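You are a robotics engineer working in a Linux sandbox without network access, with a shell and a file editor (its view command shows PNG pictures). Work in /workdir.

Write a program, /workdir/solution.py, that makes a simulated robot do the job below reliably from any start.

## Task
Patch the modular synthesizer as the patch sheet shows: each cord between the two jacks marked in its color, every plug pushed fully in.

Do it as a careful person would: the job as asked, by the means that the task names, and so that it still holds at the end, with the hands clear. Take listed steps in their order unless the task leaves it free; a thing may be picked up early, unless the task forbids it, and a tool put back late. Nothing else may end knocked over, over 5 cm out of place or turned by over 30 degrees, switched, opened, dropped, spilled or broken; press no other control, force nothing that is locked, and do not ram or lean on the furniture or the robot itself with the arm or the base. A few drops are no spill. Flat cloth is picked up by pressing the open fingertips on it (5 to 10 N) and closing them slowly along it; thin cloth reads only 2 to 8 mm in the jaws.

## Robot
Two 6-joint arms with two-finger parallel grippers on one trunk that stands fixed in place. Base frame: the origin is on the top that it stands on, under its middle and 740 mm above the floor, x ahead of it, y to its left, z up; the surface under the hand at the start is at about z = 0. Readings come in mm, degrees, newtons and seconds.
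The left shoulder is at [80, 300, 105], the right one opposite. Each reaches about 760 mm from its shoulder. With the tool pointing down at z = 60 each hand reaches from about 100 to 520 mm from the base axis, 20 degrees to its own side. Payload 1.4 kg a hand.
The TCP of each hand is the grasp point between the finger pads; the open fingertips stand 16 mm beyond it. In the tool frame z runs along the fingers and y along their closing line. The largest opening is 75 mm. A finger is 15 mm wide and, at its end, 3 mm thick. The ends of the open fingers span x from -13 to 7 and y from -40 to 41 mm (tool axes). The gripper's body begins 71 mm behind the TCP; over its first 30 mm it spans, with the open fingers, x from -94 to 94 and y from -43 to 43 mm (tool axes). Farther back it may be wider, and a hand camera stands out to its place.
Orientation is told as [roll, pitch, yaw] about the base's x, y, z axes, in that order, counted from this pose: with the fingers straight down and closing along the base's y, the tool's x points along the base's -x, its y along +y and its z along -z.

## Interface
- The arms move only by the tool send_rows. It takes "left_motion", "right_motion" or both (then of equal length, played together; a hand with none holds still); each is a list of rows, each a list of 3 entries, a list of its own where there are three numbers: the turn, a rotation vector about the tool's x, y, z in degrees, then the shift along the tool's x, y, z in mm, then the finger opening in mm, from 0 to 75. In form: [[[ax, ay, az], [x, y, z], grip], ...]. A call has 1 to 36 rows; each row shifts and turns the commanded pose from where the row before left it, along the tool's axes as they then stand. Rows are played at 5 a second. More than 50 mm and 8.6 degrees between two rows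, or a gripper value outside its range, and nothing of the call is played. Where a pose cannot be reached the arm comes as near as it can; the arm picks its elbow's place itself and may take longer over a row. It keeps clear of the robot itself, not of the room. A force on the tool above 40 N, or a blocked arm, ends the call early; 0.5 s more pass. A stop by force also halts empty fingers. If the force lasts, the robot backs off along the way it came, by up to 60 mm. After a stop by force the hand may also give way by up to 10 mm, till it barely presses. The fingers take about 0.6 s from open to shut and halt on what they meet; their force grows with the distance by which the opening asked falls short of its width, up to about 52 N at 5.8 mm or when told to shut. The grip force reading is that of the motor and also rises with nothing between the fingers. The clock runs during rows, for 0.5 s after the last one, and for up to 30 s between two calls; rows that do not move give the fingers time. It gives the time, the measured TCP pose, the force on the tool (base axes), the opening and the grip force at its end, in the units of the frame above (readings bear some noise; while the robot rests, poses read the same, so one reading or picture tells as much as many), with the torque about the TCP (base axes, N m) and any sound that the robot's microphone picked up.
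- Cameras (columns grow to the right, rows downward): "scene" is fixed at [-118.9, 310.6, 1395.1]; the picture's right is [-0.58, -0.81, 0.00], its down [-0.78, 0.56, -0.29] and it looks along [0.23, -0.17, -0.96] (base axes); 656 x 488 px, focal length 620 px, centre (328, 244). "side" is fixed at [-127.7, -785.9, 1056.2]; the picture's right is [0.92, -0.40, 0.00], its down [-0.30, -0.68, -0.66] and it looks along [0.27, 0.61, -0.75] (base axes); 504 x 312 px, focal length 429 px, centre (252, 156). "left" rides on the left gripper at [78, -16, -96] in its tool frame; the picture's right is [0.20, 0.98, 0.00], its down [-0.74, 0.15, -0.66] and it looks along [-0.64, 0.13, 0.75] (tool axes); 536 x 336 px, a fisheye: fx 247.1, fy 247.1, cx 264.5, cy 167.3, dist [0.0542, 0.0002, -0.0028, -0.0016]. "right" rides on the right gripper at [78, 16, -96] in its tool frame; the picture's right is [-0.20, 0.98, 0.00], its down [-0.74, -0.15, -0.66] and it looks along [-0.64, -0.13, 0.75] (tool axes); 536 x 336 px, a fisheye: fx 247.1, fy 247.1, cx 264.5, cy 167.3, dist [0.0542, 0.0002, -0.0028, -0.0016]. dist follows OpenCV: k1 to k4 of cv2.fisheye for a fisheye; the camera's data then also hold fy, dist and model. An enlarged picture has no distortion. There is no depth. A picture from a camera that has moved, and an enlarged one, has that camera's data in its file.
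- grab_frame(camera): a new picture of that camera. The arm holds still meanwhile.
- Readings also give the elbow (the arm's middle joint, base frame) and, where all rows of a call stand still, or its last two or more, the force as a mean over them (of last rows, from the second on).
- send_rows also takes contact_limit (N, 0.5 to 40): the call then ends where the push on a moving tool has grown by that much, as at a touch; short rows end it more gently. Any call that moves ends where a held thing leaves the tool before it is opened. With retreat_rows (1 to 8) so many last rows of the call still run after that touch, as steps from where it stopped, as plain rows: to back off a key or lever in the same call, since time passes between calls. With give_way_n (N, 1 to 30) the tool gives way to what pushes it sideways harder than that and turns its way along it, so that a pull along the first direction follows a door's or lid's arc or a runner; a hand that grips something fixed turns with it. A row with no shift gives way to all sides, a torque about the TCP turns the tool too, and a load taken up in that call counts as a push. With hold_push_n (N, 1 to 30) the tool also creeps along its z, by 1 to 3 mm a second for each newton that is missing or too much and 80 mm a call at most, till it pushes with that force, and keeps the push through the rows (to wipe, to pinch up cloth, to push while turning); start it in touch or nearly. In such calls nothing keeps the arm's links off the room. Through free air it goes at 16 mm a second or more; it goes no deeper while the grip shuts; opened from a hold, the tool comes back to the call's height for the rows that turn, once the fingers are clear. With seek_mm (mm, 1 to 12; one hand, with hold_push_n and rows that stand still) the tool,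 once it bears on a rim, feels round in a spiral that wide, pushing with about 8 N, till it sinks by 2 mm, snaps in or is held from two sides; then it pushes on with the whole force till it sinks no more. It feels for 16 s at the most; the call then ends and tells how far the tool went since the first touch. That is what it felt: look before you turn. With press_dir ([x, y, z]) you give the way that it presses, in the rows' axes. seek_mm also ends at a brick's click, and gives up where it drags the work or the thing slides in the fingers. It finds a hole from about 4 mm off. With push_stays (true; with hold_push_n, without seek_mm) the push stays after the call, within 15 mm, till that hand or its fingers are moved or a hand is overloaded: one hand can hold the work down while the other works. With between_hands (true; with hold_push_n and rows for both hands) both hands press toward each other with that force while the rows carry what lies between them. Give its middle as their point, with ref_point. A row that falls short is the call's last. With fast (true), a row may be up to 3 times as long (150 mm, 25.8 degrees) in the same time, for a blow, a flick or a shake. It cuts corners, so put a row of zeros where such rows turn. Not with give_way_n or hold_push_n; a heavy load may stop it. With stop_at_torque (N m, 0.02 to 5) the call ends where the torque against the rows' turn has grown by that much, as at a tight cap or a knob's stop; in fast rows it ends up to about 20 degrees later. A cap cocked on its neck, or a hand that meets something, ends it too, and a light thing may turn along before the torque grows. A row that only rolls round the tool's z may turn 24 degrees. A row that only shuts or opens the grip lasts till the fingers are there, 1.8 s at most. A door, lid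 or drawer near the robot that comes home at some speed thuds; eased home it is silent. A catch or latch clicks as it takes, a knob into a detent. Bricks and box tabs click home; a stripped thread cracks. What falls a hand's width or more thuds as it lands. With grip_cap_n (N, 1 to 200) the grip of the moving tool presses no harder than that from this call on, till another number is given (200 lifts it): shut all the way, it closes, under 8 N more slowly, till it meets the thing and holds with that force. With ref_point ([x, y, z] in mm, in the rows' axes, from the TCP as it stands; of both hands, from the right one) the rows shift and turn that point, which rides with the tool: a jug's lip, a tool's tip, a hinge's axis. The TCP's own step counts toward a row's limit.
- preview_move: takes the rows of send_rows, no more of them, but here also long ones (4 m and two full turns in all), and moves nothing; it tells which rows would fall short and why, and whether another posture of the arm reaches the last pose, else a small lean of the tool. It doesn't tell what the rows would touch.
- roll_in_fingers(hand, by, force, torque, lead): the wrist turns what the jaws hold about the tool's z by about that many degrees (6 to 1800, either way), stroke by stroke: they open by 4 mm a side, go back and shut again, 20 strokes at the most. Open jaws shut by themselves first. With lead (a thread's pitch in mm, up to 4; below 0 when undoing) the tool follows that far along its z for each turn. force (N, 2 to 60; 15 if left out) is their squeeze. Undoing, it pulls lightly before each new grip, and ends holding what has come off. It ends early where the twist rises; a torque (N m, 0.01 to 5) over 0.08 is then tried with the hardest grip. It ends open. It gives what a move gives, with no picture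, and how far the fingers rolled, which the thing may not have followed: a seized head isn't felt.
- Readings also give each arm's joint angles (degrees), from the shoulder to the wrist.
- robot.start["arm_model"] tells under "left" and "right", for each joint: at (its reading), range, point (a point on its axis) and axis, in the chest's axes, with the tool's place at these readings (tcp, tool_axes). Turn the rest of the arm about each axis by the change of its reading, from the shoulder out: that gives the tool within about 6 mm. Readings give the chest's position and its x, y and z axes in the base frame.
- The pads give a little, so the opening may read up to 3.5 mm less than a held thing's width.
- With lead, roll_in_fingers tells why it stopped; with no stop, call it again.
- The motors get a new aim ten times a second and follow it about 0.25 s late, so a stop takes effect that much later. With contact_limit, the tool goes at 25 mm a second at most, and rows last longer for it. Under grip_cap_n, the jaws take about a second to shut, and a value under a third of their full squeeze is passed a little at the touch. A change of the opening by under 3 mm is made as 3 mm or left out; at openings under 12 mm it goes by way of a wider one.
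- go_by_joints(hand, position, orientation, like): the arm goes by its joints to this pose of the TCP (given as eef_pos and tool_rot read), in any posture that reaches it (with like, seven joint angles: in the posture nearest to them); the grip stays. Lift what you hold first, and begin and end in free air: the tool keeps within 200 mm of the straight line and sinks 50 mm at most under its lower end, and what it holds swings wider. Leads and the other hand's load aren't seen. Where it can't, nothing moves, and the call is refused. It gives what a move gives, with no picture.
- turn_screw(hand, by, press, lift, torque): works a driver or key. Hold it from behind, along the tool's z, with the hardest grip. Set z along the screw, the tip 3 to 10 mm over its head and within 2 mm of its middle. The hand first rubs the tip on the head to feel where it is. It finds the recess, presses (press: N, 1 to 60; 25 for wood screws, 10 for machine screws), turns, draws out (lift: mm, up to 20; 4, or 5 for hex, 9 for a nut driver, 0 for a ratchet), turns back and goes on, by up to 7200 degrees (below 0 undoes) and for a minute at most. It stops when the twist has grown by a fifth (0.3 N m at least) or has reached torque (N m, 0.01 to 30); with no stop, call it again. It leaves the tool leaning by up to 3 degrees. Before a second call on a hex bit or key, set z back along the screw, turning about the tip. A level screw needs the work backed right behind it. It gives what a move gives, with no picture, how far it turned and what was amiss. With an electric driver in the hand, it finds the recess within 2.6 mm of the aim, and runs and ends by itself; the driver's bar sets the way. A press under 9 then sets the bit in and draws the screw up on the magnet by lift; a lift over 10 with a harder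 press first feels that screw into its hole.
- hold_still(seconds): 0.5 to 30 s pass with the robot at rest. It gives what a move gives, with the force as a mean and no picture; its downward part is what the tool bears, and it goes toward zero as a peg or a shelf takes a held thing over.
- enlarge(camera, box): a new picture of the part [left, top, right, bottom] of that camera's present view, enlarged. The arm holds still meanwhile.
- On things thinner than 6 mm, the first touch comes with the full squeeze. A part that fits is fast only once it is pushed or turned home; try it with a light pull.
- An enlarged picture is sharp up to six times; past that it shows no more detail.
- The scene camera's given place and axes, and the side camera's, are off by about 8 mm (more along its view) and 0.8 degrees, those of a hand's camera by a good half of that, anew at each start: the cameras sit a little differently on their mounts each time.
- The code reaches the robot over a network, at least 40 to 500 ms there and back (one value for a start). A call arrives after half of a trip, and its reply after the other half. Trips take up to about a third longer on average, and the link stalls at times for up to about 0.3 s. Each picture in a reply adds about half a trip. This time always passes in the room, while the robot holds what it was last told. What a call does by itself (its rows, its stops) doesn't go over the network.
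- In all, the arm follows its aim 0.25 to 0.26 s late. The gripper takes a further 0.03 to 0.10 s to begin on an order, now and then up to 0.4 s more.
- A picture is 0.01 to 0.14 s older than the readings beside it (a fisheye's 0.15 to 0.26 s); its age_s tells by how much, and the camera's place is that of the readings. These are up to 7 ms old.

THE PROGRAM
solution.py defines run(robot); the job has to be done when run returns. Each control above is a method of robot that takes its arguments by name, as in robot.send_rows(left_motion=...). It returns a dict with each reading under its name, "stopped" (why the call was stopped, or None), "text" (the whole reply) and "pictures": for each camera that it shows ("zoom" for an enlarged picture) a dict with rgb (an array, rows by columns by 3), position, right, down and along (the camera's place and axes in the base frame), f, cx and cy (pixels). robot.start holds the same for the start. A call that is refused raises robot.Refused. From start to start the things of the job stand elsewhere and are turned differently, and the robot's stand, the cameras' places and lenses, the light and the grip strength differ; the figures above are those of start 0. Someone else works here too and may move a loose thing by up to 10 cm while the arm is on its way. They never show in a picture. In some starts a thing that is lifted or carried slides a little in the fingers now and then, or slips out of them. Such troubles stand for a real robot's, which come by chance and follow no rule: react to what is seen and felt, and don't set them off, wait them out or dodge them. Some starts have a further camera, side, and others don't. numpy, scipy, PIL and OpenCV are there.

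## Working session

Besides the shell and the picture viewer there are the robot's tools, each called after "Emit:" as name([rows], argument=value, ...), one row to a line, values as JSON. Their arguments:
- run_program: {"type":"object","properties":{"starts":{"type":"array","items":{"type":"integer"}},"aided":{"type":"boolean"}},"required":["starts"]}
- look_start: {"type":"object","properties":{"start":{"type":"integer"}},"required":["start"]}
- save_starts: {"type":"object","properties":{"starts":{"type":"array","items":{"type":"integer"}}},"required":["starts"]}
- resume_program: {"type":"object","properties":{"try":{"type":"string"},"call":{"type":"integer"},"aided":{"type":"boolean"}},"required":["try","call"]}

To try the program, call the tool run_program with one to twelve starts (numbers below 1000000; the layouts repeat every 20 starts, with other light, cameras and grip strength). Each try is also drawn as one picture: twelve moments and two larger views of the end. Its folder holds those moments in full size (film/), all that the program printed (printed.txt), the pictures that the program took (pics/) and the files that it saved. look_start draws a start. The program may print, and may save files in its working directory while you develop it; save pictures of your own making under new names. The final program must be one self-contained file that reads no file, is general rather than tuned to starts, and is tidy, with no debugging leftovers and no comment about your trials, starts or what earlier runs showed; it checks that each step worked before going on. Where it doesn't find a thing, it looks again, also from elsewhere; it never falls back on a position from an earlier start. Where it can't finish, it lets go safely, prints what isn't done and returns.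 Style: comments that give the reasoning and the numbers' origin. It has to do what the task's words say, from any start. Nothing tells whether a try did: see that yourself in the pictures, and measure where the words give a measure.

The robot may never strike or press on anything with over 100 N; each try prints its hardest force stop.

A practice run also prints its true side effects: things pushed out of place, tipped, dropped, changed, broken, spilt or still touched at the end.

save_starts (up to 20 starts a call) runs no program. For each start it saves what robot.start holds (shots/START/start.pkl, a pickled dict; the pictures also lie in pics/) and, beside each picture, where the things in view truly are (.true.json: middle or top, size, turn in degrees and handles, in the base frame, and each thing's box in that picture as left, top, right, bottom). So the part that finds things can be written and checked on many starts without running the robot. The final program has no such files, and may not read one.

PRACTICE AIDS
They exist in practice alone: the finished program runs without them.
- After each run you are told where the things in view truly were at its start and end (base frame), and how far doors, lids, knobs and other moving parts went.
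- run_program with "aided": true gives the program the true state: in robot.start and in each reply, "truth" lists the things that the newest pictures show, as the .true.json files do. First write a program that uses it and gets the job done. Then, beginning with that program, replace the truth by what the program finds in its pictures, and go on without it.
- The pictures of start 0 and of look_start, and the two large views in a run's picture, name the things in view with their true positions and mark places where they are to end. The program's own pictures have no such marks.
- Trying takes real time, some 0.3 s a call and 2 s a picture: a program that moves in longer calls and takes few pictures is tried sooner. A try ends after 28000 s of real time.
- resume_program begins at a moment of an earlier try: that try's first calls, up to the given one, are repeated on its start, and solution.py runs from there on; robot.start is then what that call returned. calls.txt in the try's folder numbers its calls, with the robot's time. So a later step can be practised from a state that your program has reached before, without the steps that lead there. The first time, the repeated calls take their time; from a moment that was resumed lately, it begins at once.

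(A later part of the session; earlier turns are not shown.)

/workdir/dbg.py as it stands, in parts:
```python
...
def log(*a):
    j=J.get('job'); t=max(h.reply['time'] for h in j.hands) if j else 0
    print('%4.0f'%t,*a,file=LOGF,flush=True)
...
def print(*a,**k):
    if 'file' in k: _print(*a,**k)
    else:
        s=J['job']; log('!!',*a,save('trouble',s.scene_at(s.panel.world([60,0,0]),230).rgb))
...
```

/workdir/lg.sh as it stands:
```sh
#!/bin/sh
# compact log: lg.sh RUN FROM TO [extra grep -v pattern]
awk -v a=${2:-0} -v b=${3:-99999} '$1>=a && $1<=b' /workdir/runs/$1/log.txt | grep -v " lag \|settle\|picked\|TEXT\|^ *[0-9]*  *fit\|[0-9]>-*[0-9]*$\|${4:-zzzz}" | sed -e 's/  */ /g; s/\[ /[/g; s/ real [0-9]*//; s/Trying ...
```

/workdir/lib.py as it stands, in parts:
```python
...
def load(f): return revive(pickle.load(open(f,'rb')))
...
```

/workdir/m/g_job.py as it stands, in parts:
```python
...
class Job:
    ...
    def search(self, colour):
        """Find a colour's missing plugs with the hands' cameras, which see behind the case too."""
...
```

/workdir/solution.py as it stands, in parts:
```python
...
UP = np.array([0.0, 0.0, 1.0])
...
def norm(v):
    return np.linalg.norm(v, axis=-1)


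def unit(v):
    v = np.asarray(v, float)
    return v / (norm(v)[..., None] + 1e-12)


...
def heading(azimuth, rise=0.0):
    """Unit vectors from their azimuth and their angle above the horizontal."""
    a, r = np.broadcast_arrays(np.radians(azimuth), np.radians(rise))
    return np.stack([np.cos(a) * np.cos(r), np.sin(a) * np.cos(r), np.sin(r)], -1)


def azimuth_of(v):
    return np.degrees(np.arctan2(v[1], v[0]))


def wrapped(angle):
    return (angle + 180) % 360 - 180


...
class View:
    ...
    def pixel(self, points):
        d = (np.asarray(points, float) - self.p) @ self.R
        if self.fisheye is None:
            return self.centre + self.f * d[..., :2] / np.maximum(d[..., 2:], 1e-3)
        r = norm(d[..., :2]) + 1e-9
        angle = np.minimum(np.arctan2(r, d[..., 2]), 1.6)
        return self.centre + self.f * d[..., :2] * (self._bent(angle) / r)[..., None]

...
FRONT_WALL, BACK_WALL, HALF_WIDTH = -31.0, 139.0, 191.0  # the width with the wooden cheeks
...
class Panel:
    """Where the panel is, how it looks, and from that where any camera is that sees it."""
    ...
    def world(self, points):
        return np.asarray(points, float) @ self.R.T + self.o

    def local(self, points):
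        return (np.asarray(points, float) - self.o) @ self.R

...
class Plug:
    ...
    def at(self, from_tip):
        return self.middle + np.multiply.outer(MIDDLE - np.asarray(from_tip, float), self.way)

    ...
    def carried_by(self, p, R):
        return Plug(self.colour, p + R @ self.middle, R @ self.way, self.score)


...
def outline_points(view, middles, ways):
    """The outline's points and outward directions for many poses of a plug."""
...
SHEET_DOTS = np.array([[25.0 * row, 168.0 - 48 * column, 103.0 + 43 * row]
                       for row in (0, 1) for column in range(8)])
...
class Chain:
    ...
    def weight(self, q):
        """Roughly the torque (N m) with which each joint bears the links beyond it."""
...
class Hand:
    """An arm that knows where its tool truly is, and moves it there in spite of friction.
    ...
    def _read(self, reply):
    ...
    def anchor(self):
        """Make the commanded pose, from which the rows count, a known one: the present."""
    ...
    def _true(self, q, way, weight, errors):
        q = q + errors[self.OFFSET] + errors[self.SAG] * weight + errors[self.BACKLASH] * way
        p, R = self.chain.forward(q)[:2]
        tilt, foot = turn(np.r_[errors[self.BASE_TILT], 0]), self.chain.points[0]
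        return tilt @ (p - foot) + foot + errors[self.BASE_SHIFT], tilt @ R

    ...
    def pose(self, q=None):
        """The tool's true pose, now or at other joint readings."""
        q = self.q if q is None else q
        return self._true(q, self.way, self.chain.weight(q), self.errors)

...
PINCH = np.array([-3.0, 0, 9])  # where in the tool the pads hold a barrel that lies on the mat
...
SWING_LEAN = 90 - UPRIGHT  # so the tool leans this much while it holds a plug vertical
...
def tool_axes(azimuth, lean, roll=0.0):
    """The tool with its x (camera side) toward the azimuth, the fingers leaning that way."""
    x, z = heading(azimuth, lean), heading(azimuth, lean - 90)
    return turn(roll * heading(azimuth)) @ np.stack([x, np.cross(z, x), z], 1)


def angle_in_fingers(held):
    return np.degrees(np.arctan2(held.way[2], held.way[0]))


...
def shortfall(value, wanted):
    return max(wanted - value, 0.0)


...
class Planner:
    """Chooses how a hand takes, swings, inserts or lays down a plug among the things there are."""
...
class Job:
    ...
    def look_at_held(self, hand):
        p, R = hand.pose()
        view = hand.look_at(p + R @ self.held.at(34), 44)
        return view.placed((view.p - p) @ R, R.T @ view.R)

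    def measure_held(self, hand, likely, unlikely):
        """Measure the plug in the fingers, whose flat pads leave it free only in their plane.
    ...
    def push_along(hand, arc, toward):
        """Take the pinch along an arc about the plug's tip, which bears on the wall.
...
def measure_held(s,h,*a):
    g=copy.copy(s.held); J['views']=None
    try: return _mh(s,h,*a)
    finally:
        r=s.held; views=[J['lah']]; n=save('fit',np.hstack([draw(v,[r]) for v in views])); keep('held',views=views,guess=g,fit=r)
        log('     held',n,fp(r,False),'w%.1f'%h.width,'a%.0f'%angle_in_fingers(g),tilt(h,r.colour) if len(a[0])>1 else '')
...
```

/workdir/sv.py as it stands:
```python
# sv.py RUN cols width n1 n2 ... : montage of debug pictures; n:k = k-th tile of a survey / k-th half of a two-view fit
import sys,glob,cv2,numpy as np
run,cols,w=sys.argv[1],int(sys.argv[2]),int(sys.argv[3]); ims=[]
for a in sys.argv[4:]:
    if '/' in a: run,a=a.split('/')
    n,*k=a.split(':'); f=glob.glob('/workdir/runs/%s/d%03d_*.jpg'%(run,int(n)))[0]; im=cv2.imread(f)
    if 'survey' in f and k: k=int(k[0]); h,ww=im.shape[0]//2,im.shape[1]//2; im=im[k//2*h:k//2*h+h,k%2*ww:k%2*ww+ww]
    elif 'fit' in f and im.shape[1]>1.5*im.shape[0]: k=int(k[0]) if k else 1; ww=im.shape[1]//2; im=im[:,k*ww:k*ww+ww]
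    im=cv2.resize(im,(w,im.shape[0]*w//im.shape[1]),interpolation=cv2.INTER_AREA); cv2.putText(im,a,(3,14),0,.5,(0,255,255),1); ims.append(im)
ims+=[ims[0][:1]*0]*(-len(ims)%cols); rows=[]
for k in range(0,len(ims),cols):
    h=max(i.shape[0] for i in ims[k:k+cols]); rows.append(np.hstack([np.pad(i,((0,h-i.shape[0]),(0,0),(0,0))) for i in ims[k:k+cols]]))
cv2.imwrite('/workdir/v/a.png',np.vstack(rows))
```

View /workdir/v/a.png

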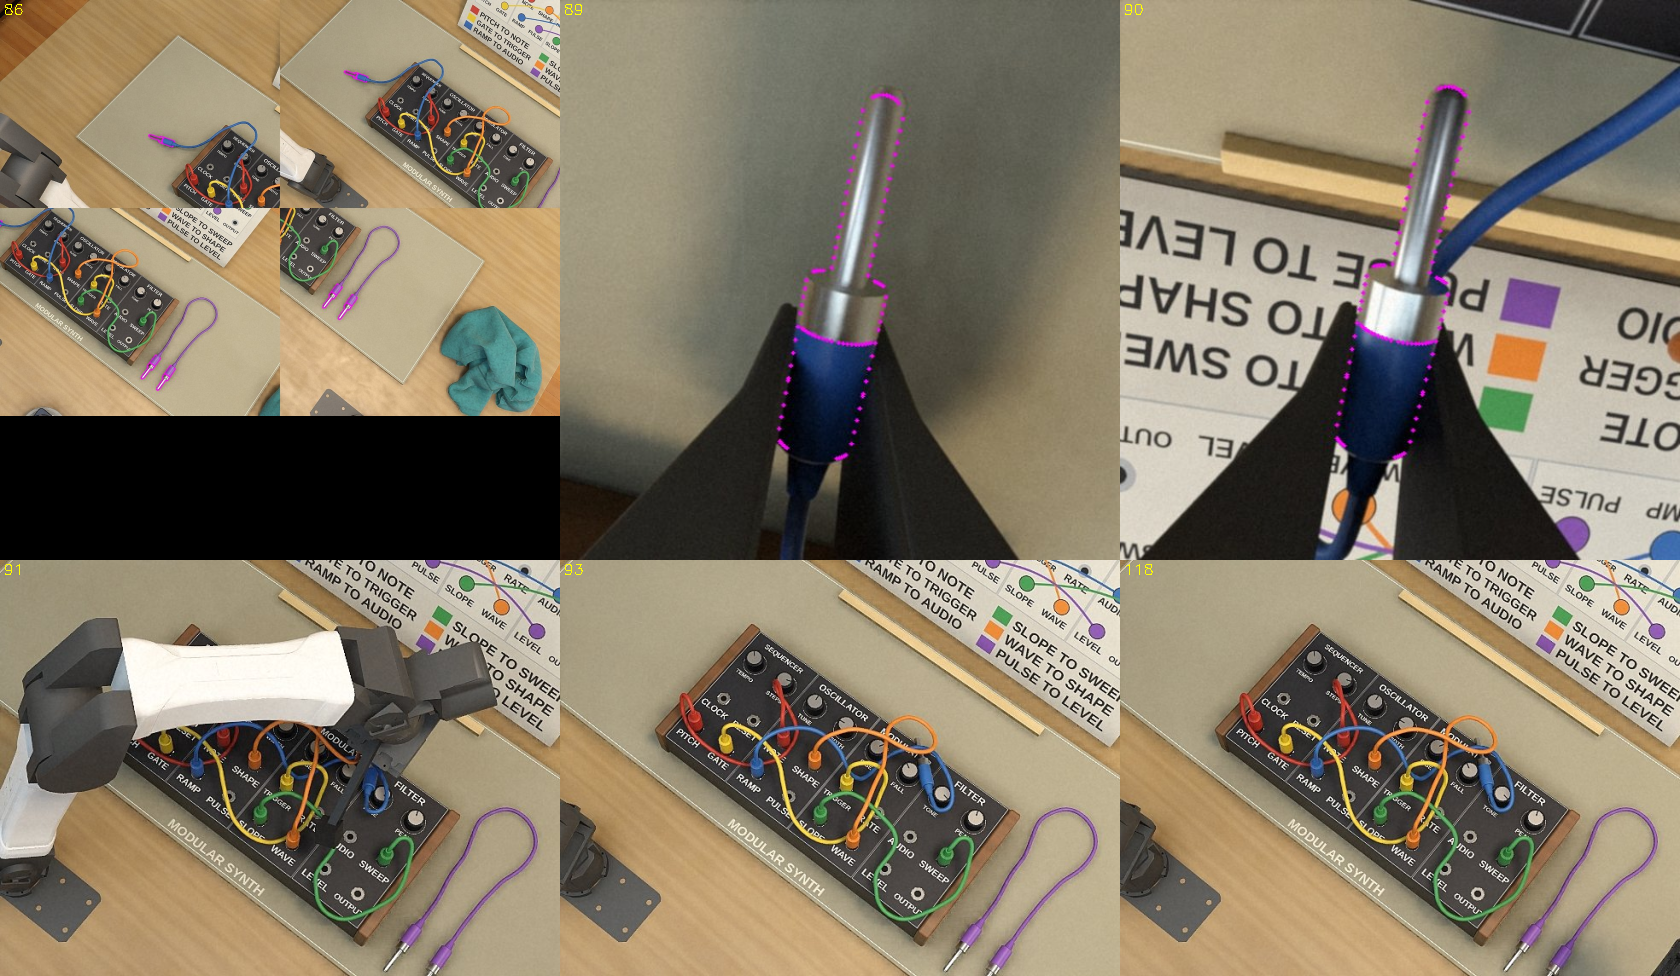

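```bash
cd /workdir; cat > sw3.py <<'EOF'
import re,sys,glob
for f in sorted(sum((glob.glob('runs/%s*/log.txt'%a) for a in sys.argv[1:]),[])):
    L=open(f).read().split('\n'); i=0; sur=''
    while i<len(L):
        if 'fit' in L[i] and 'az' in L[i]: sur=re.sub(r' +',' ',re.search(r'[a-z]\[.*az\d+ r-?\d+',L[i]).group(0))
        if re.search(r'\d>-?\d+$',L[i]):
            j=i; seq=[]
            while re.search(r'\d>-?\d+$',L[j]): seq.append(L[j].split()[-1]); j+=1
            k=i
            while 'held ' not in L[k] or 'lag' in L[k].lower(): k-=1
            m=j
            while not re.search(r'held \d|!!',L[m]): m+=1
            h=lambda l:re.sub(r' +',' ',re.search(r'held \d+ .*? a-?\d+',l).group(0))[5:]
            after='DROP r'+re.search(r'row (\d)',L[m]).group(1) if 'left the tool' in L[m] else h(L[m])+' '+re.search(r'w[\d.]+',L[m]).group(0) if 'held ' in L[m] else L[m][-40:]
            print(f[14:17],L[i].split()[0],sur,'|',re.sub(r' -?\d,-?\d+','',h(L[k])),'|',' '.join(seq),'|',re.sub(r' -?\d,-?\d+','',after)); i=j
        i+=1
EOF
python3 sw3.py 028 > /tmp/sw.txt; wc -l /tmp/sw.txt; grep "^703" /tmp/sw.txt | cut -c5-190; grep -v "^703" /tmp/sw.txt | grep "DROP\|w0\|w11" | cut -c1-190
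```

```text
104 /tmp/sw.txt
160 r[ 7 -304 -46] az179 r-5 | 5 [-6 11] a17 | 1.5>24 2.1>18 2.3>10 2.1>-0 1.6>-1 | 6 [-10 16] a64 w12.6
301 r[ 70 -266 -40] az248 r-21 | 12 [-4 4] a9 | 1.5>32 1.7>27 1.9>23 2.4>19 2.9>14 3.2>9 3.5>4 3.8>-1 | 13 [-6 10] a76 w12.8
658 y[ 8 227 -45] az177 r-4 | 27 [-5 11] a24 | 1.5>18 1.8>12 1.9>3 1.6>-1 | 28 [-9 16] a65 w12.6
804 y[105 216 -39] az153 r-10 | 35 [-6 17] a6 | 1.5>28 2.2>16 1.5>7 1.2>2 1.5>-1 | 36 [-11 23] a60 w12.6
948 g[ 8 306 -42] az177 r-5 | 43 [-5 10] a24 | 1.5>12 0.8>5 0.7>0 1.2>-2 | 44 [-7 12] a72 w12.8
1082 g[ 86 270 -43] az129 r-10 | 50 [-4 7] a-1 | 1.5>38 1.9>32 1.9>23 1.7>19 2.1>14 2.5>9 2.8>3 3.0>-3 | 51 [-9 10] a66 w12.6
1324 o[ 8 -385 -46] az178 r-5 | 62 [-6 10] a18 | 1.5>21 1.7>12 1.2>5 1.3>-1 | 63 [-10 16] a64 w12.6
1461 o[ 89 -268 -44] az233 r-12 | 70 [-2 11] a-2 | 1.5>39 2.1>33 2.3>23 1.6>12 1.0>6 1.2>1 1.5>-3 | 71 [-6 15] a67 w12.6
1687 b[ 8 387 -43] az177 r-4 | 81 [-5 10] a24 | 1.5>20 2.1>10 1.7>2 1.4>-1 | 82 [-9 15] a65 w12.6
1892 b[ 47 277 -40] az102 r-13 | 90 [-2 3] a12 | 1.5>34 2.0>28 2.1>23 2.4>15 2.2>8 | DROP r4
2267 b[101 312 -40] az216 r1 | 125 [-9 11] a9 | 1.5>26 2.0>20 2.2>17 2.8>13 3.4>10 4.1>-20 | 126 [-14 11] a66 w0.0
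2414 b[ 39 297 -43] az229 r-4 | 140 [-4 10] a25 | 1.5>21 2.2>18 2.9>13 3.3>7 3.5>-0 3.5>-4 | 141 [-9 14] a66 w12.6
3400 b[104 355 -43] az125 r-15 | 231 [-6 5] a25 | 1.5>22 2.1>18 2.6>15 3.3>-6 | 232 [-11 4] a24 w11.3
3426 b[104 355 -43] az125 r-15 | 233 [-8 0] a25 | 1.5>24 1.5>19 1.9>10 1.5>1 1.2>-8 | 234 [-12 1] a19 w11.3
3456 b[104 355 -43] az125 r-15 | 235 [-12 1] a18 | 1.5>14 0.8>6 0.5>-1 | 236 [-17 0] a-7 w11.1
3553 b[141 263 -32] az157 r-22 | 243 [-7 5] a24 | 1.5>23 2.2>19 2.7>13 2.9>8 | DROP r4
3644 b[193 61 -36] az243 r-10 | 250 [-16 5] a24 | 1.5>14 1.9>12 2.6>10 3.3>8 4.0>5 | DROP r5
3730 b[226 77 -43] az233 r4 | 256 [-5 10] a10 | 1.5>29 1.9>25 2.5>21 3.0>16 3.4>13 4.0>9 4.5>5 | DROP r4
3819 b[236 68 -34] az228 r-8 | 262 [-6 12] a-1 | 1.5>35 2.1>30 2.5>23 2.6>13 2.0>9 2.5>5 3.1>1 3.6>-2 | 263 [-9 13] a63 w12.6
4364 p[ 19 -222 -45] az183 r-6 | 303 [-7 11] a26 | 1.5>9 0.8>4 1.1>-3 | 304 [-10 15] a65 w12.6
4490 p[ 35 -247 -41] az218 r-12 | 311 [-1 6] a1 | 1.5>41 1.9>33 1.8>26 1.7>21 2.1>18 2.8>14 3.4>5 3.0>-3 | 312 [-6 12] a67 w12.8
706 3886 p[ -3 -265 -45] az170 r15 | 187 [-4 10] a9 | 1.5>30 2.0>25 2.4>23 3.1>20 3.8>18 4.5>13 | DROP r4
708 342 r[ 36 -269 -39] az230 r-18 | 12 [-4 14] a15 | 1.5>15 0.8>9 1.0>5 1.6>0 | DROP r1
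708 595 r[ 243 -149 -45] az255 r-2 | 29 [-6 13] a27 | 1.5>16 1.2>8 | DROP r5
712 1032 g[ 80 260 -42] az141 r-10 | 47 [-4 3] a11 | 1.5>34 1.9>28 2.1>24 2.6>20 3.2>13 3.2>10 | DROP r4
```

```bash
cd /workdir; sh lg.sh 028_start703 3480 5100 | sed 's/close [0-9]* [^|]*/close/g; s/\(|close[ 0-9]*\)\{3,\}/|closeN/g' | cut -c1-520;  python3 sv.py 028_start703 4 420 239 243 244 245 250 251 256 257 267 270 276 285
```

```text
3502  239 4/4 b[146 267 -45] az160 z13 b[187 155 -45] az195 z11|pick l|floor 6.0 z32.5 e1.0 [-2.8 0.1]|held 242 [-7 4] a25 s0.33 a38|held 243 [-7 5] a24 s0.33 a25|!! in row 4 (left hand): the held thing left the tool
3574  245 4/4 b[198 64 -45] az244 z11 b[191 132 -45] az320 z6|pick l|floor 3.5 z30.4 e1.6 [0.6 -0.6]|held 248 [-12 6] a24 s0.32 a34|floor -0.1 z30.6 e1.4 [-3.6 -4.5]|held 249 [-13 -1] a36|held 250 [-16 5] a24 s0.34 a36|!! in row 5 (left hand): the held thing left the tool
3666  252 4/4 b[227 77 -45] az234 z11 b[194 141 -45] az312 z7|pick l|floor 0.2 z27.4 e1.1 [-0.4 0.3]|held 255 [-5 10] a13 s0.33 a12|held 256 [-5 10] a10 s0.30 a13|!! in row 4 (left hand): the held thing left the tool|PANEL MOVED [270.4 129.5 61 ]
3760  258 4/4 b[240 71 -45] az231 z10 b[170 136 -45] az321 z6|pick l|floor 2.2 z32.9 e0.6 [0.8 -0.4]|held 261 [-6 12] a-0|held 262 [-6 12] a-1 s0.31 a-0|held 263 [-9 13] a63 T[]/3|enter 2|back -1.0 264|t1.9|t9.9|e 17.5|az 209|Pn3 29.7 snap F18,23|b0|SEATED 2
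3908  266 3/3 b[170 136 -45] az322 z5|pick l back|floor 5.1 z26.1 e2.4 [-1.4 0.6]|held 269 [-5 13] 0,180 a-152 s0.33 a-162|lay left b[205 30 -45] az260 r0|!! in row 5 (left hand): the held thing left the tool
3972  271 3/3 b[166 130 -45] az309 z5|pick l back|floor 2.7 z27.8 e1.1 [-2 1.3]|held 274 [-3 12] -0,179 a-157|lay left b[205 30 -45] az260 r0|!! in row 5 (left hand): the held thing left the tool
4034  276 3/3 b[168 132 -46] az314 z6|pick l back|floor 2.1 z27.9 e1.0 [-1.6 0.5]|held 279 [-3 14] 0,-179 a-155|lay left b[205 30 -45] az260 r0|!! in row 5 (left hand): the held thing left the tool
4101  281 3/3 b[289 199 -45] az273 z2|close 282|close|pick l|!! the blue plug cannot be taken like this 285
4153  286 3/3 b[159 128 -48] az305 z11|DRAW OUT blue|reach 2|b0|heard pop|took l [-2 5] az 210|!! in row 8 (left hand): the held thing left the tool
4206  289 4/4 b[159 128 -48] az305 z11 b[42 -2 7] az331 z12|pick l back|floor -1.8 z27.3 e1.3 [-3 0.5]|held 292 [2 14] -0,180 a-160 s0.30 a-170|lay left b[205 0 -45] az260 r0|!! in row 5 (left hand): the held thing left the tool
4267  294 4/4 b[42 -1 7] az331 z12 b[290 199 -45] az273 z3|close 295|close|pick l|!! the blue plug cannot be taken like this 298
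4315  299 4/4 p[20 -223 -45] az185 z10 p[25 -262 -45] az187 z10|pick r|floor -0.3 z28.4 e0.5 [-2 0.1]|held 302 [-7 11] a27|held 303 [-7 11] a26 s0.33 a27|held 304 [-10 15] a65 T[]/2|enter 6|back 1.0 305|t3.0|t9.5|e 18.4|az 180|Pn3 30.1 snap F19,18,2|b0|SEATED 6
4432  307 3/3 p[37 -248 -45] az219 z10|pick l|floor 2.1 z25.9 e0.8 [-1.3 2 ]|held 310 [-1 6] a3|held 311 [-1 6] a1|held 312 [-6 12] a67 T[]/0|enter 3|b0|t2.2|t9.6|e 16.7|az 180|Pn7 25.3 F16,23,28,29,30,32,5|took l [-2 6] az 180|REDO 3|enter 3|b0|t1.2|t9.7|e 17.2|az 200|Pn5 30.7 snap F18,22,25,20,3|b0|SEATED 3
4627  316 2/2 b[45 -4 8] az332 z8 b[290 199 -45] az273 z2|close 317|close|pick l|!! the blue plug cannot be taken like this 320
4675  321 2/2 b[156 124 -49] az297 z13 b[45 -3 7] az331 z8|pick l back|floor -1.3 z27.4 e1.5 [1.7 -0 ]|held 324 [5 15] -0,179 a-152 s0.37 a-176|floor -1.4 z28.8 e1.9 [-2 -4.5]|held 325 [0 15] -0,179 a-151 s0.32 a-176|lay left b[205 0 -45] az260 r0|!! in row 5 (left hand): the held thing left the tool
4741  327 2/2 b[45 -5 7] az334 z10 b[289 199 -45] az273 z2|!! a blue plug cannot be reached 328
4741  329 2/2 b[45 -5 7] az334 z10 b[289 199 -44] az72 z-0|close 330|close|pick l|close|close|!! the blue plug is not as it was seen 335
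4793  336 2/2 b[160 121 -45] az303 z11 b[45 -5 7] az335 z11|pick l|!! the blue plug cannot be taken like this 338
4822  339 2/2 b[157 125 -48] az301 z12 b[45 -5 7] az335 z10|pick l back|LAG [2 -1.7 0.2 -1.8 -4.4 2 ]|!! the blue plug cannot be taken like this 341
4853  342 2/2 b[157 125 -48] az301 z12 b[47 -8 -5] az334 z11|pick l back|floor -0.6 z27.5 e1.1 [-2.4 1.1]|held 345 [0 14] -0,179 a-152 s0.35 a-171|lay left b[205 0 -45] az260 r0|!! in row 5 (left hand): the held thing left the tool
4906  347 2/2 b[44 -5 8] az333 z9 b[290 199 -45] az273 z2|pick l back|LAG [2 1 -1.6 0.1 -4.7 2.1]|!! the blue plug cannot be taken like this 349
4935  350 2/2|inspect 0|b0|inspect 1|b0|inspect 10|b0|inspect 3|b0|inspect 11|b0|inspect 4|back 1.0 356|inspect 12|b0|inspect 5|b0|inspect 6|b0|inspect 15|b0|!! Not done: blue in front jack 3, blue in back jack 7 361|END seated 10 previews 81
```

View /workdir/v/a.png

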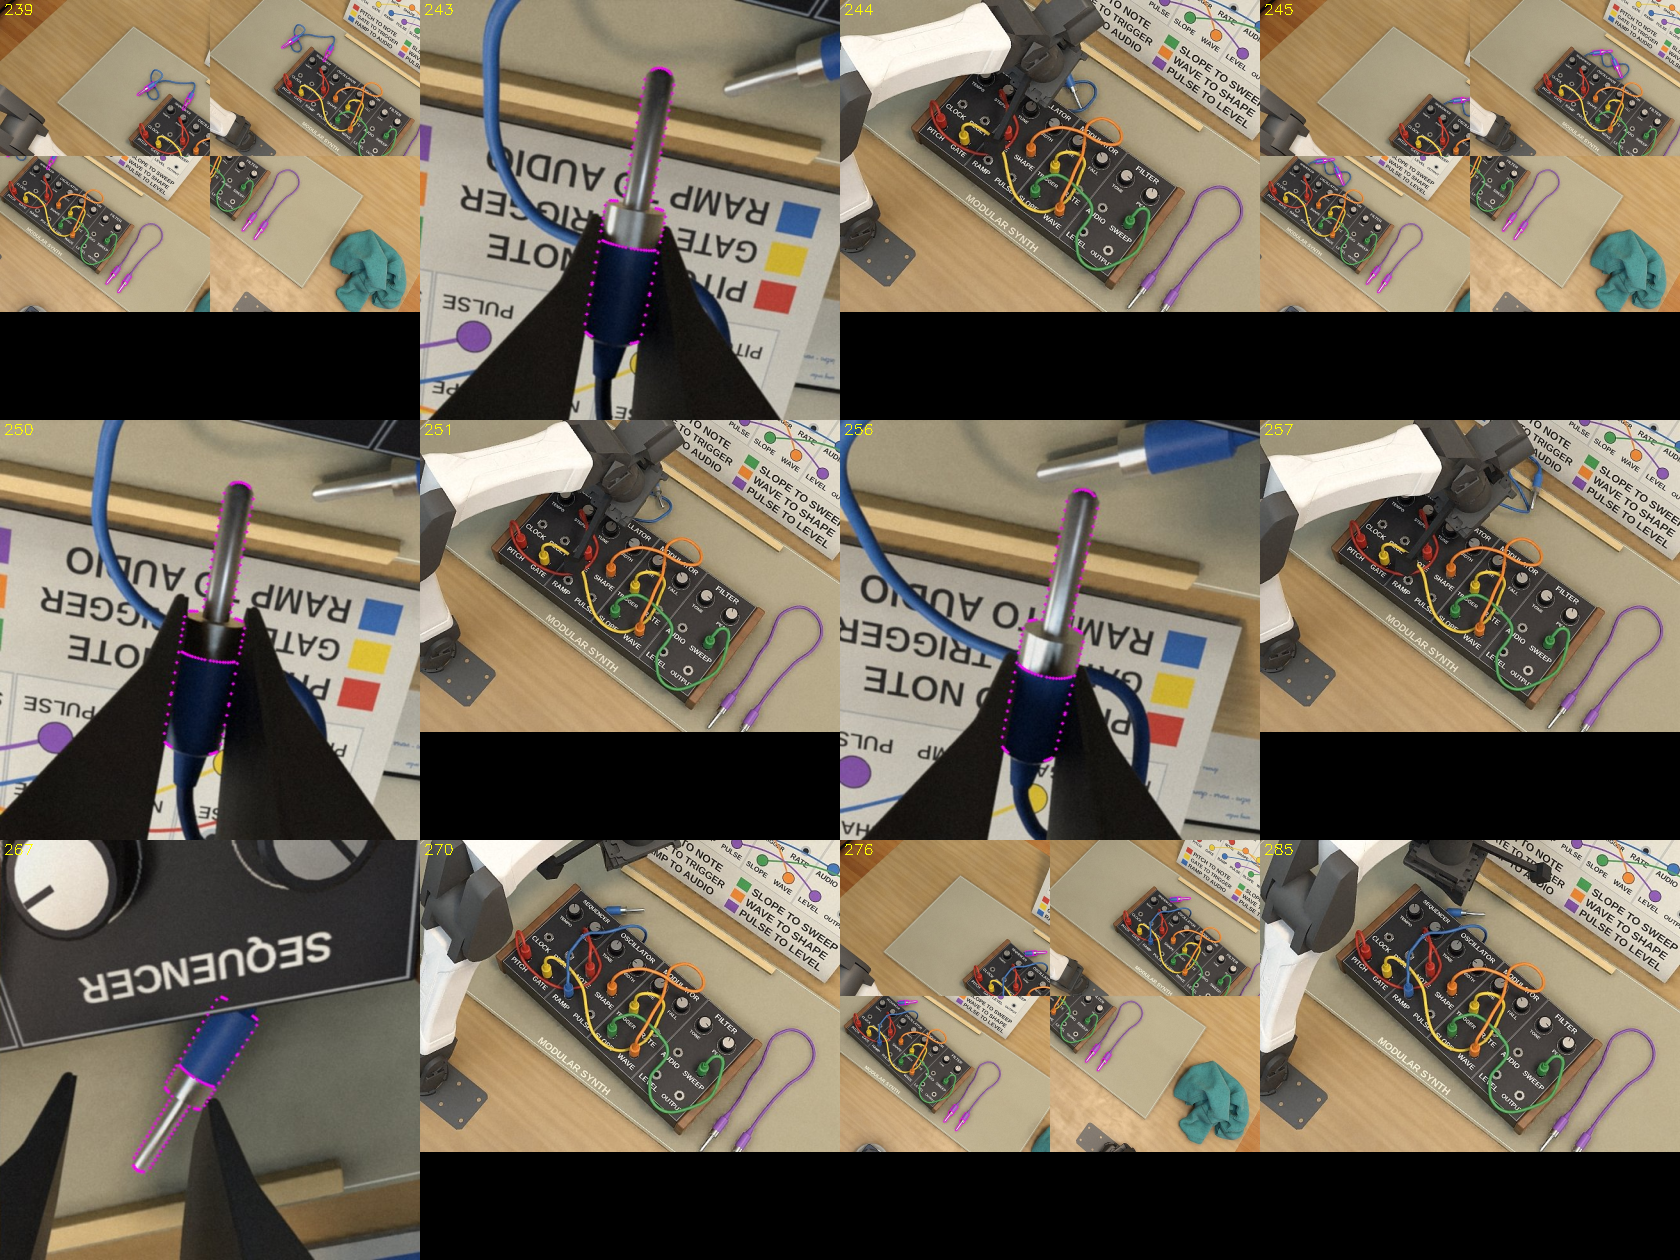

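```bash
cd /workdir; head -5 runs/028_start712/calls.txt | cut -c1-200; grep -n "" runs/028_start712/calls.txt | awk '/10[234][0-9]\./' | head -30 | cut -c1-220; awk '$1>=960 && $1<=1180' runs/028_start712/log.txt | cut -c1-120 | tr '\n' '|' | sed 's/  */ /g' | cut -c1-1500; echo; python3 sv.py 028_start712 4 420 43:1 47 48 49:1 028_start708/12 13 29 30 028_start706/187 188 028_start703/125 127
```

```text
1 0.8 s go_by_joints
2 1.7 s go_by_joints
3 8.1 s send_rows
4 14.4 s send_rows
5 14.6 s grab_frame
516:516 1023.3 s send_rows
517:517 1024.8 s send_rows
518:518 1026.3 s send_rows
519:519 1027.8 s send_rows
520:520 1029.3 s send_rows
521:521 1031.5 s send_rows
522:522 1033.5 s send_rows
523:523 1035.2 s send_rows
524:524 1036.9 s send_rows
525:525 1038.7 s send_rows
526:526 1040.3 s send_rows
527:527 1042.2 s send_rows
528:528 1043.3 s go_by_joints
529:529 1043.7 s enlarge
530:530 1045.7 s send_rows
531:531 1047.4 s send_rows
532:532 1049.7 s send_rows
 985 fit 44 g[ 80 259 -42] az141 r-8 s0.33 [9, 11]| 991 fit 45 g[ 80 260 -42] az141 r-10 s0.32 [10]| 997 floor 4.8 z23.1 e0.6 [-1.6 0.2]|1002 held 46 [-4 4] 1,1 a12 s0.26 w13.3 a10 |1002 picked l p[ 76.9 265.3 -10.3] f[-1.1 0.3 -1.6] w13.3|1017 held 47 [-4 3] 1,1 a11 s0.26 w13.3 a12 |1032 1.5>34|1034 1.9>28|1035 2.1>24|1037 2.6>20|1039 3.2>13|1040 3.2>10|1040 TEXT ['stops so far: 1, the hardest at 40 N', 'stopped in row 4 (left hand): the held thing left the tool; the comm|1043 !! Trying again: the left arm stopped (stopped in row 4 (left hand): the held thing left the tool; the commanded po|1059 SURVEY 49 7/7 g[185 -81 -45] az109 r-12 z9 real 1861|1059 pick r |1089 fit 50 g[186 -80 -44] az110 r-5 s0.35 [4, 10]|1096 fit 51 g[185 -79 -45] az111 r-6 s0.40 [13]|1102 floor -0.1 z26.2 e1.1 [-0.3 -0.1]|1107 held 52 [-4 9] 1,0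 a23 s0.31 w13.3 a30 |1107 picked r p[183. -80.1 -10.6] f[-0.1 0.1 -0.9] w13.3|1118 held 53 [-4 10] 1,0 a21 s0.31 w13.3 a23 |1129 1.5>23|1130 2.1>18|1132 2.4>11|1134 2.3>7|1136 2.9>3|1138 3.4>-1|1143 held 54 [-10 14] 1,1 a58 s0.30 w12.5 a21 T[]/9|1143 enter 15|1155 back -1.5 55|1163 settle [ 0.2 0.6 -2.4]|1165 t2.8|1176 settle [ 0.2 0.2 -0.4]|1178 t10.3|
```

View /workdir/v/a.png

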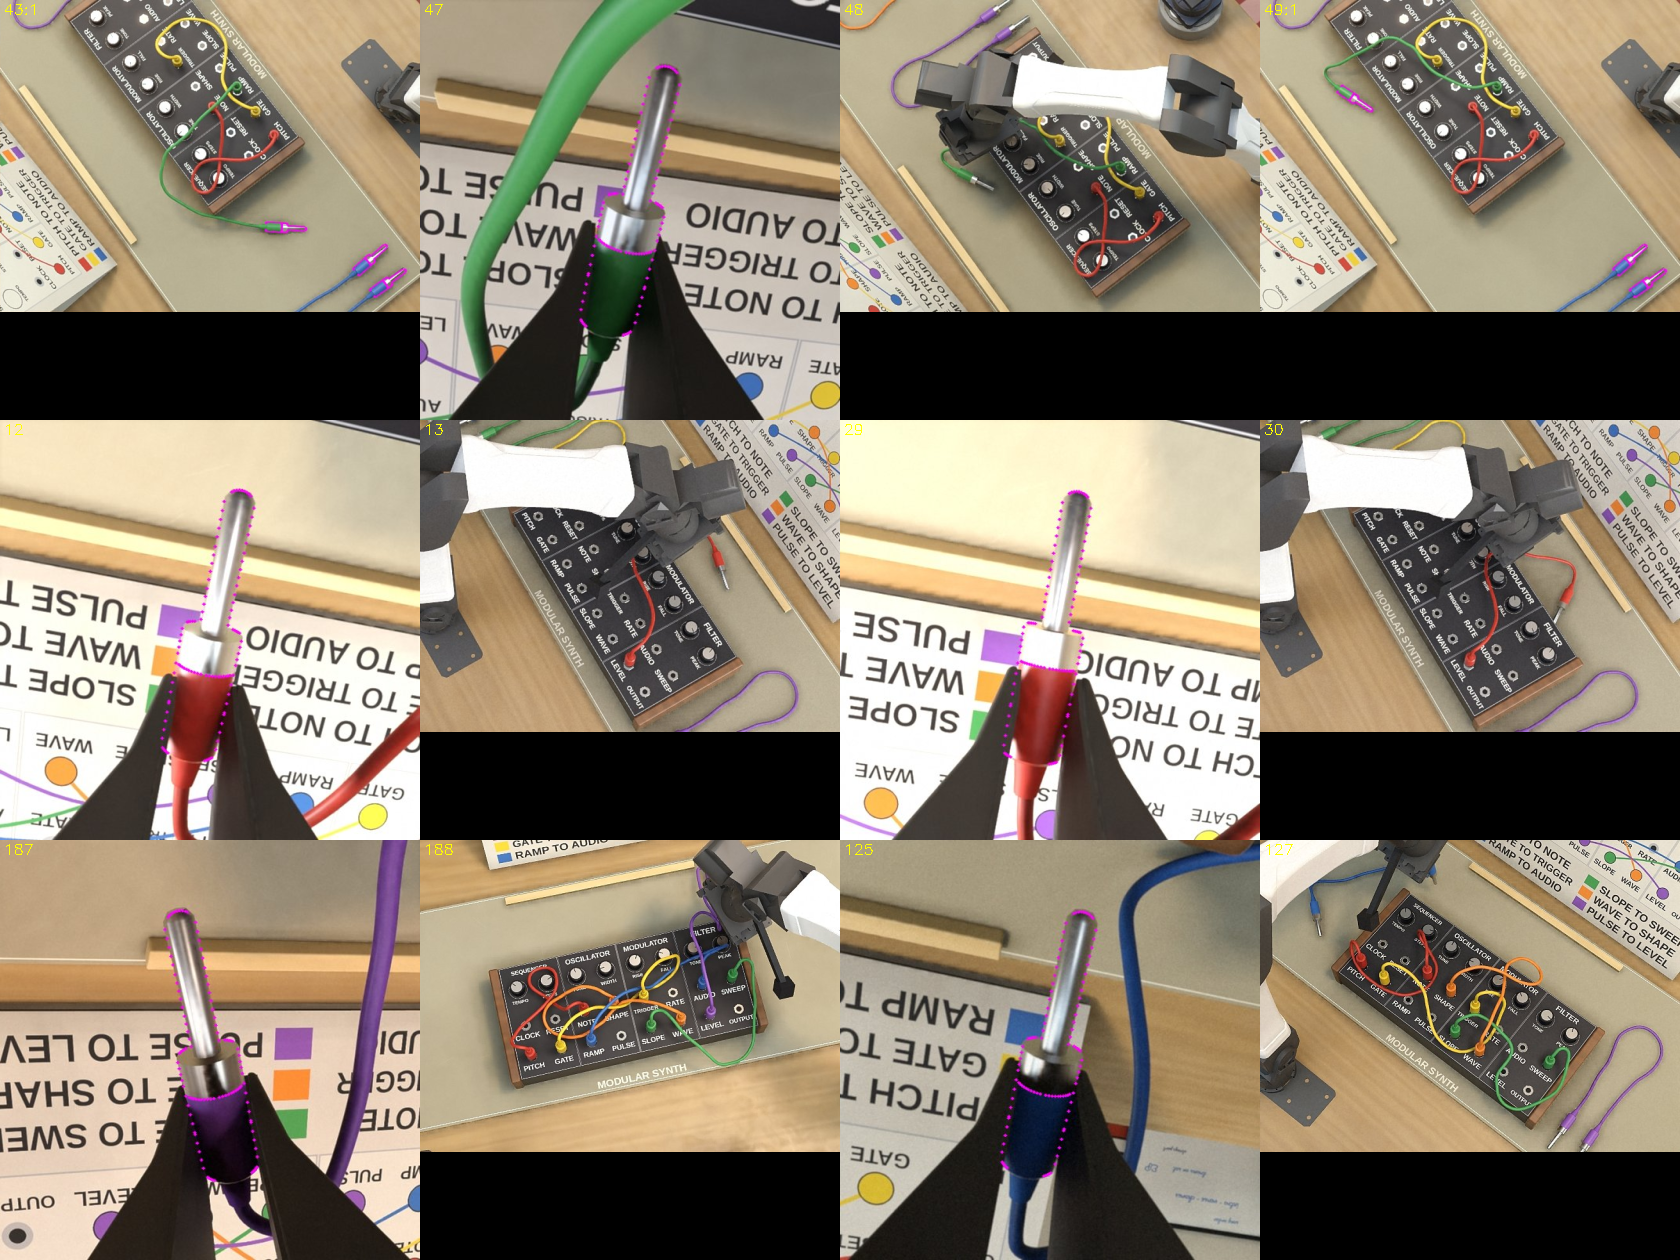

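Emit:
save_starts(starts=[703,706,708,712])

```text
shots/703: start.pkl, pics/000_scene.true.json, pics/000_right.true.json, pics/000_left.true.json, pics/000_side.true.json
shots/706: start.pkl, pics/000_scene.true.json, pics/000_right.true.json, pics/000_left.true.json, pics/000_side.true.json
shots/708: start.pkl, pics/000_scene.true.json, pics/000_right.true.json, pics/000_left.true.json, pics/000_side.true.json
shots/712: start.pkl, pics/000_scene.true.json, pics/000_right.true.json, pics/000_left.true.json, pics/000_side.true.json
```

```bash
cd /workdir; cat > exp.py <<'EOF'

# ---- experiment: swing from a resumed moment
import pickle,json,glob,os
np.set_printoptions(precision=1,suppress=True,linewidth=200)
def unplain(o):
    if isinstance(o,dict) and o.get('cls')=='Plug': return Plug(o['colour'],o['middle'],o['way'],o['score'])
    return o
def setup(robot,C):
    now=robot.start; start=pickle.load(open('/workdir/shots/%d/start.pkl'%C['start'],'rb'))
    class Px:
        def __getattr__(s,n): return getattr(robot,n)
    px=Px(); px.start=start
    a=Hand.anchor; Hand.anchor=lambda s:None
    job=Job(px); Hand.anchor=a
    hand=job.hands[C['hand']]; hand._read(now); hand.way[:]=0; hand.opening=0.0; hand.anchor()
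    d='/workdir/runs/%s/'%C['run']
    K=pickle.load(open(d+'k%03d_survey.pkl'%C['survey'],'rb')); H=pickle.load(open(d+'k%03d_held.pkl'%C['held'],'rb'))
    pan=Panel.__new__(Panel); pan.o,pan.R=K['panel']['o'],K['panel']['R']; job.panel=pan
    job.plan=Planner(pan,job.hands,pan.world(SHEET_DOTS+[350,0,-61])); job.held=held=unplain(H['fit'])
    p,R=hand.pose(); angle=angle_in_fingers(held)
    lean=min((23,30,37),key=lambda l:0.6*shortfall(angle+l,52)+0.05*l)
    az0=azimuth_of(-pan.R[:,0]); slant=10*round(wrapped(azimuth_of(R[:,0])-az0)/10); y=pan.local(p+R@held.at(0))[1]
    print('lean',lean,np.degrees(np.arcsin(R[2,0])),'slant',wrapped(azimuth_of(R[:,0])-az0),'tip',pan.local(p+R@held.at(0)))
    R=tool_axes(az0+slant,-lean); P=pan.world([BACK_WALL+2,y,-25])-R@held.at(0)-3*heading(az0+slant)
    def mis(z):
        e=hand.MEAN+z*hand.SPREAD; a,b=hand._true(hand.q,hand.way,hand.chain.weight(hand.q),e)
        return np.r_[z,(a-P)/.1,cv2.Rodrigues(b@R.T)[0].ravel()/.001]
    hand.errors=hand.MEAN+least_squares(mis,np.zeros(29)).x*hand.SPREAD
    return job,hand,y,az0+slant,lean
def arc_for(job,y,azimuth,lean):
    held=job.held; reach=norm((held.at(0)-PINCH)[::2])
    tip,R=job.panel.world([BACK_WALL+2,y,-25]),tool_axes(azimuth,-lean); poses=[(tip-R@held.at(0),R)]
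    dip=np.degrees(np.arcsin(unit(R@(PINCH-held.at(0)))[2]))
    for t,rise in ((0.3,2),(0.62,1),(1,-1)):
        R=tool_axes(azimuth,-lean+t*(lean-SWING_LEAN)); pinch=tip+rise*UP-reach*heading(azimuth,-dip-t*(96-dip)); poses.append((pinch-R@PINCH,R))
    return poses
IM=[]
def shot(job,hand,tag):
    a=angle_in_fingers(job.held); ok=job.measure_held(hand,[a,a+12,a+25],[]); v=job.look_at_held(hand) if 0 else LAST[0]
    im=v.rgb.copy(); p=job.held
    for u in v.pixel(outline_points(v,p.middle[None],p.way[None])[0])[0]: cv2.circle(im,tuple(int(x) for x in np.clip(u,-99,999)),1,(255,0,255),-1)
    P,R=hand.pose(); w=job.held.carried_by(P,R)
    T=[t for t in TR[0] if t['name']==p.colour+' patch plug' and norm(np.array(t['centre'])-P)<90]
    print(tag,'pinch',job.panel.local(P+R@PINCH)[::2]-[BACK_WALL,0],'held',p.middle[::2],'a%.0f s%.2f w%.1f'%(angle_in_fingers(p),p.score,hand.width),'tip',job.panel.local(w.at(0))[::2]-[BACK_WALL,0],[(job.panel.local(np.array(t['centre']))[::2]-[BACK_WALL,0],t.get('tilt')) for t in T])
    IM.append(cv2.resize(im,(400,400),interpolation=cv2.INTER_AREA))
LAST=[0]; TR=[[]]
_l=Job.look_at_held
def l(s,h): LAST[0]=_l(s,h); return LAST[0]
Job.look_at_held=l
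def run(robot):
    C=json.load(open('/workdir/exp.json'))
    class Sp:
        start=robot.start
        def __getattr__(s,n):
            f=getattr(robot,n)
            if n!='enlarge': return f
            def g(**k):
                r=f(**k); TR[0]=r.get('truth') or []; return r
            return g
    job,hand,y,azimuth,lean=setup(Sp(),C)
    try: exec(open('/workdir/exp_body.py').read(),globals(),locals())
    except Trouble as t: print('TROUBLE',str(t)[:90])
    if IM:
        IM.extend([IM[0]*0]*(-len(IM)%4)); cv2.imwrite('m.png',np.vstack([np.hstack(IM[k:k+4]) for k in range(0,len(IM),4)])[...,::-1])
EOF
cat > exp_body.py <<'EOF'
arc=arc_for(job,y,azimuth,lean); toward=heading(azimuth)
_ln=Hand.line
def ln(h,*a,_ln=_ln,job=job,**k):
    _ln(h,*a,**k)
    if k.get('push'): shot(job,h,'%.1f'%norm(k['push'][1]))
Hand.line=ln
shot(job,hand,'0')
job.push_along(hand,arc,toward)
EOF
echo '{"start":712,"run":"028_start712","hand":0,"survey":43,"held":47}' > exp.json; cp solution.py solution_028.py; cat m/*.py exp.py > solution.py
```

```text
(no output)
```

Emit:
resume_program(try="028_start712", call=520, aided=true)

```text
start 712: the program ran to its end; ended at 1053 s after 18 calls; force stops 1, the hardest at 40 N; side effects: patch green a is still touched; patch green is still touched; picture: runs/030_start712/film.png
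truly, at the start (base frame, mm): red patch cord middle [367.0, -253.0, 12.0]; red patch plug middle [239.0, -229.0, 16.0], turned -92.0 degrees; red patch plug middle [238.0, -269.0, 16.0], turned -92.0 degrees; yellow patch cord middle [382.0, 317.0, 12.0]; yellow patch plug middle [255.0, 341.0, 16.0], turned -92.0 degrees; yellow patch plug middle [253.0, 301.0, 16.0], turned -92.0 degrees; blue patch cord middle [386.0, 477.0, 12.0]; blue patch plug middle [259.0, 501.0, 16.0], turned -92.0 degrees; blue patch plug middle [258.0, 461.0, 16.0], turned -92.0 degrees; green patch cord middle [384.0, 397.0, 12.0]; green patch plug middle [257.0, 421.0, 16.0], turned -92.0 degrees; green patch plug middle [256.0, 381.0, 16.0], turned -92.0 degrees; orange patch cord middle [364.0, -333.0, 12.0]; orange patch plug middle [237.0, -309.0, 16.0], turned -92.0 degrees; orange patch plug middle [236.0, -349.0, 16.0], turned -92.0 degrees; purple patch cord middle [369.0, -173.0, 12.0]
truly, at the end (base frame, mm): red patch cord middle [328.0, 206.0, 96.0]; red patch plug middle [256.0, 230.0, 67.0], turned -72.0 degrees; red patch plug middle [300.0, 141.0, 67.0], turned -37.0 degrees; yellow patch cord middle [262.0, 73.0, 97.0]; yellow patch plug middle [297.0, 52.0, 67.0], turned -132.0 degrees; yellow patch plug middle [255.0, 185.0, 67.0], turned -81.0 degrees; blue patch cord middle [387.0, 477.0, 12.0]; blue patch plug middle [259.0, 501.0, 16.0], turned -92.0 degrees; blue patch plug middle [258.0, 461.0, 16.0], turned -91.0 degrees; green patch cord middle [327.0, 26.0, 107.0]; green patch plug middle [394.0, -10.0, 75.0], turned -137.0 degrees; green patch plug middle [254.0, 141.0, 80.0], turned -107.0 degrees; orange patch cord middle [364.0, -333.0, 12.0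]; orange patch plug middle [237.0, -309.0, 16.0], turned -91.0 degrees; orange patch plug middle [236.0, -349.0, 16.0], turned -92.0 degrees; purple patch cord middle [369.0, -173.0, 12.0]
lean 37 -34.13450627323862 slant 3.9412400230903586 tip [144.9 -91.  -30.2]
0 pinch [41.5  6.9] held [-4.2  3. ] a12 s0.19 w13.3 tip [  6.2 -25.3] [(array([35.,  0.]), 43)]
1.5 pinch [33.1  9.5] held [-4.4  4. ] a21 s0.21 w13.3 tip [  3.  -26.7] [(array([28.9,  1. ]), 36)]
1.8 pinch [26.5 14.5] held [-3.8  3.1] a32 s0.22 w13.3 tip [  2.3 -25.2] [(array([24.9,  6. ]), 27)]
1.9 pinch [23.4 18.7] held [-3.9  2.1] a44 s0.21 w13.3 tip [  8.2 -23.4] [(array([22.9, 10. ]), 24)]
2.5 pinch [18.8 20.9] held [-5.4  3.4] a44 s0.22 w13.3 tip [  4.1 -21. ] [(array([21.9, 11. ]), 22)]
3.0 pinch [11.7 23.3] held [-7.3  4.9] a50 s0.22 w13.3 tip [  3.1 -19.9] [(array([18.8, 13. ]), 17)]
2.9 pinch [ 7.5 24.3] held [-8.8  6.7] a53 s0.23 w13.3 tip [  2.6 -20.2] [(array([16.8, 14. ]), 13)]
3.4 pinch [ 1.7 24.9] held [-9.9  9.4] a86 s0.23 w13.3 tip [ 25.8 -19.3] [(array([13.8, 14. ]), 8)]
3.6 pinch [-3.5 24.7] held [-9.7  8.2] a91 s0.21 w13.3 tip [ 23.2 -17.3] [(array([11.9, 14. ]), 4)]
```

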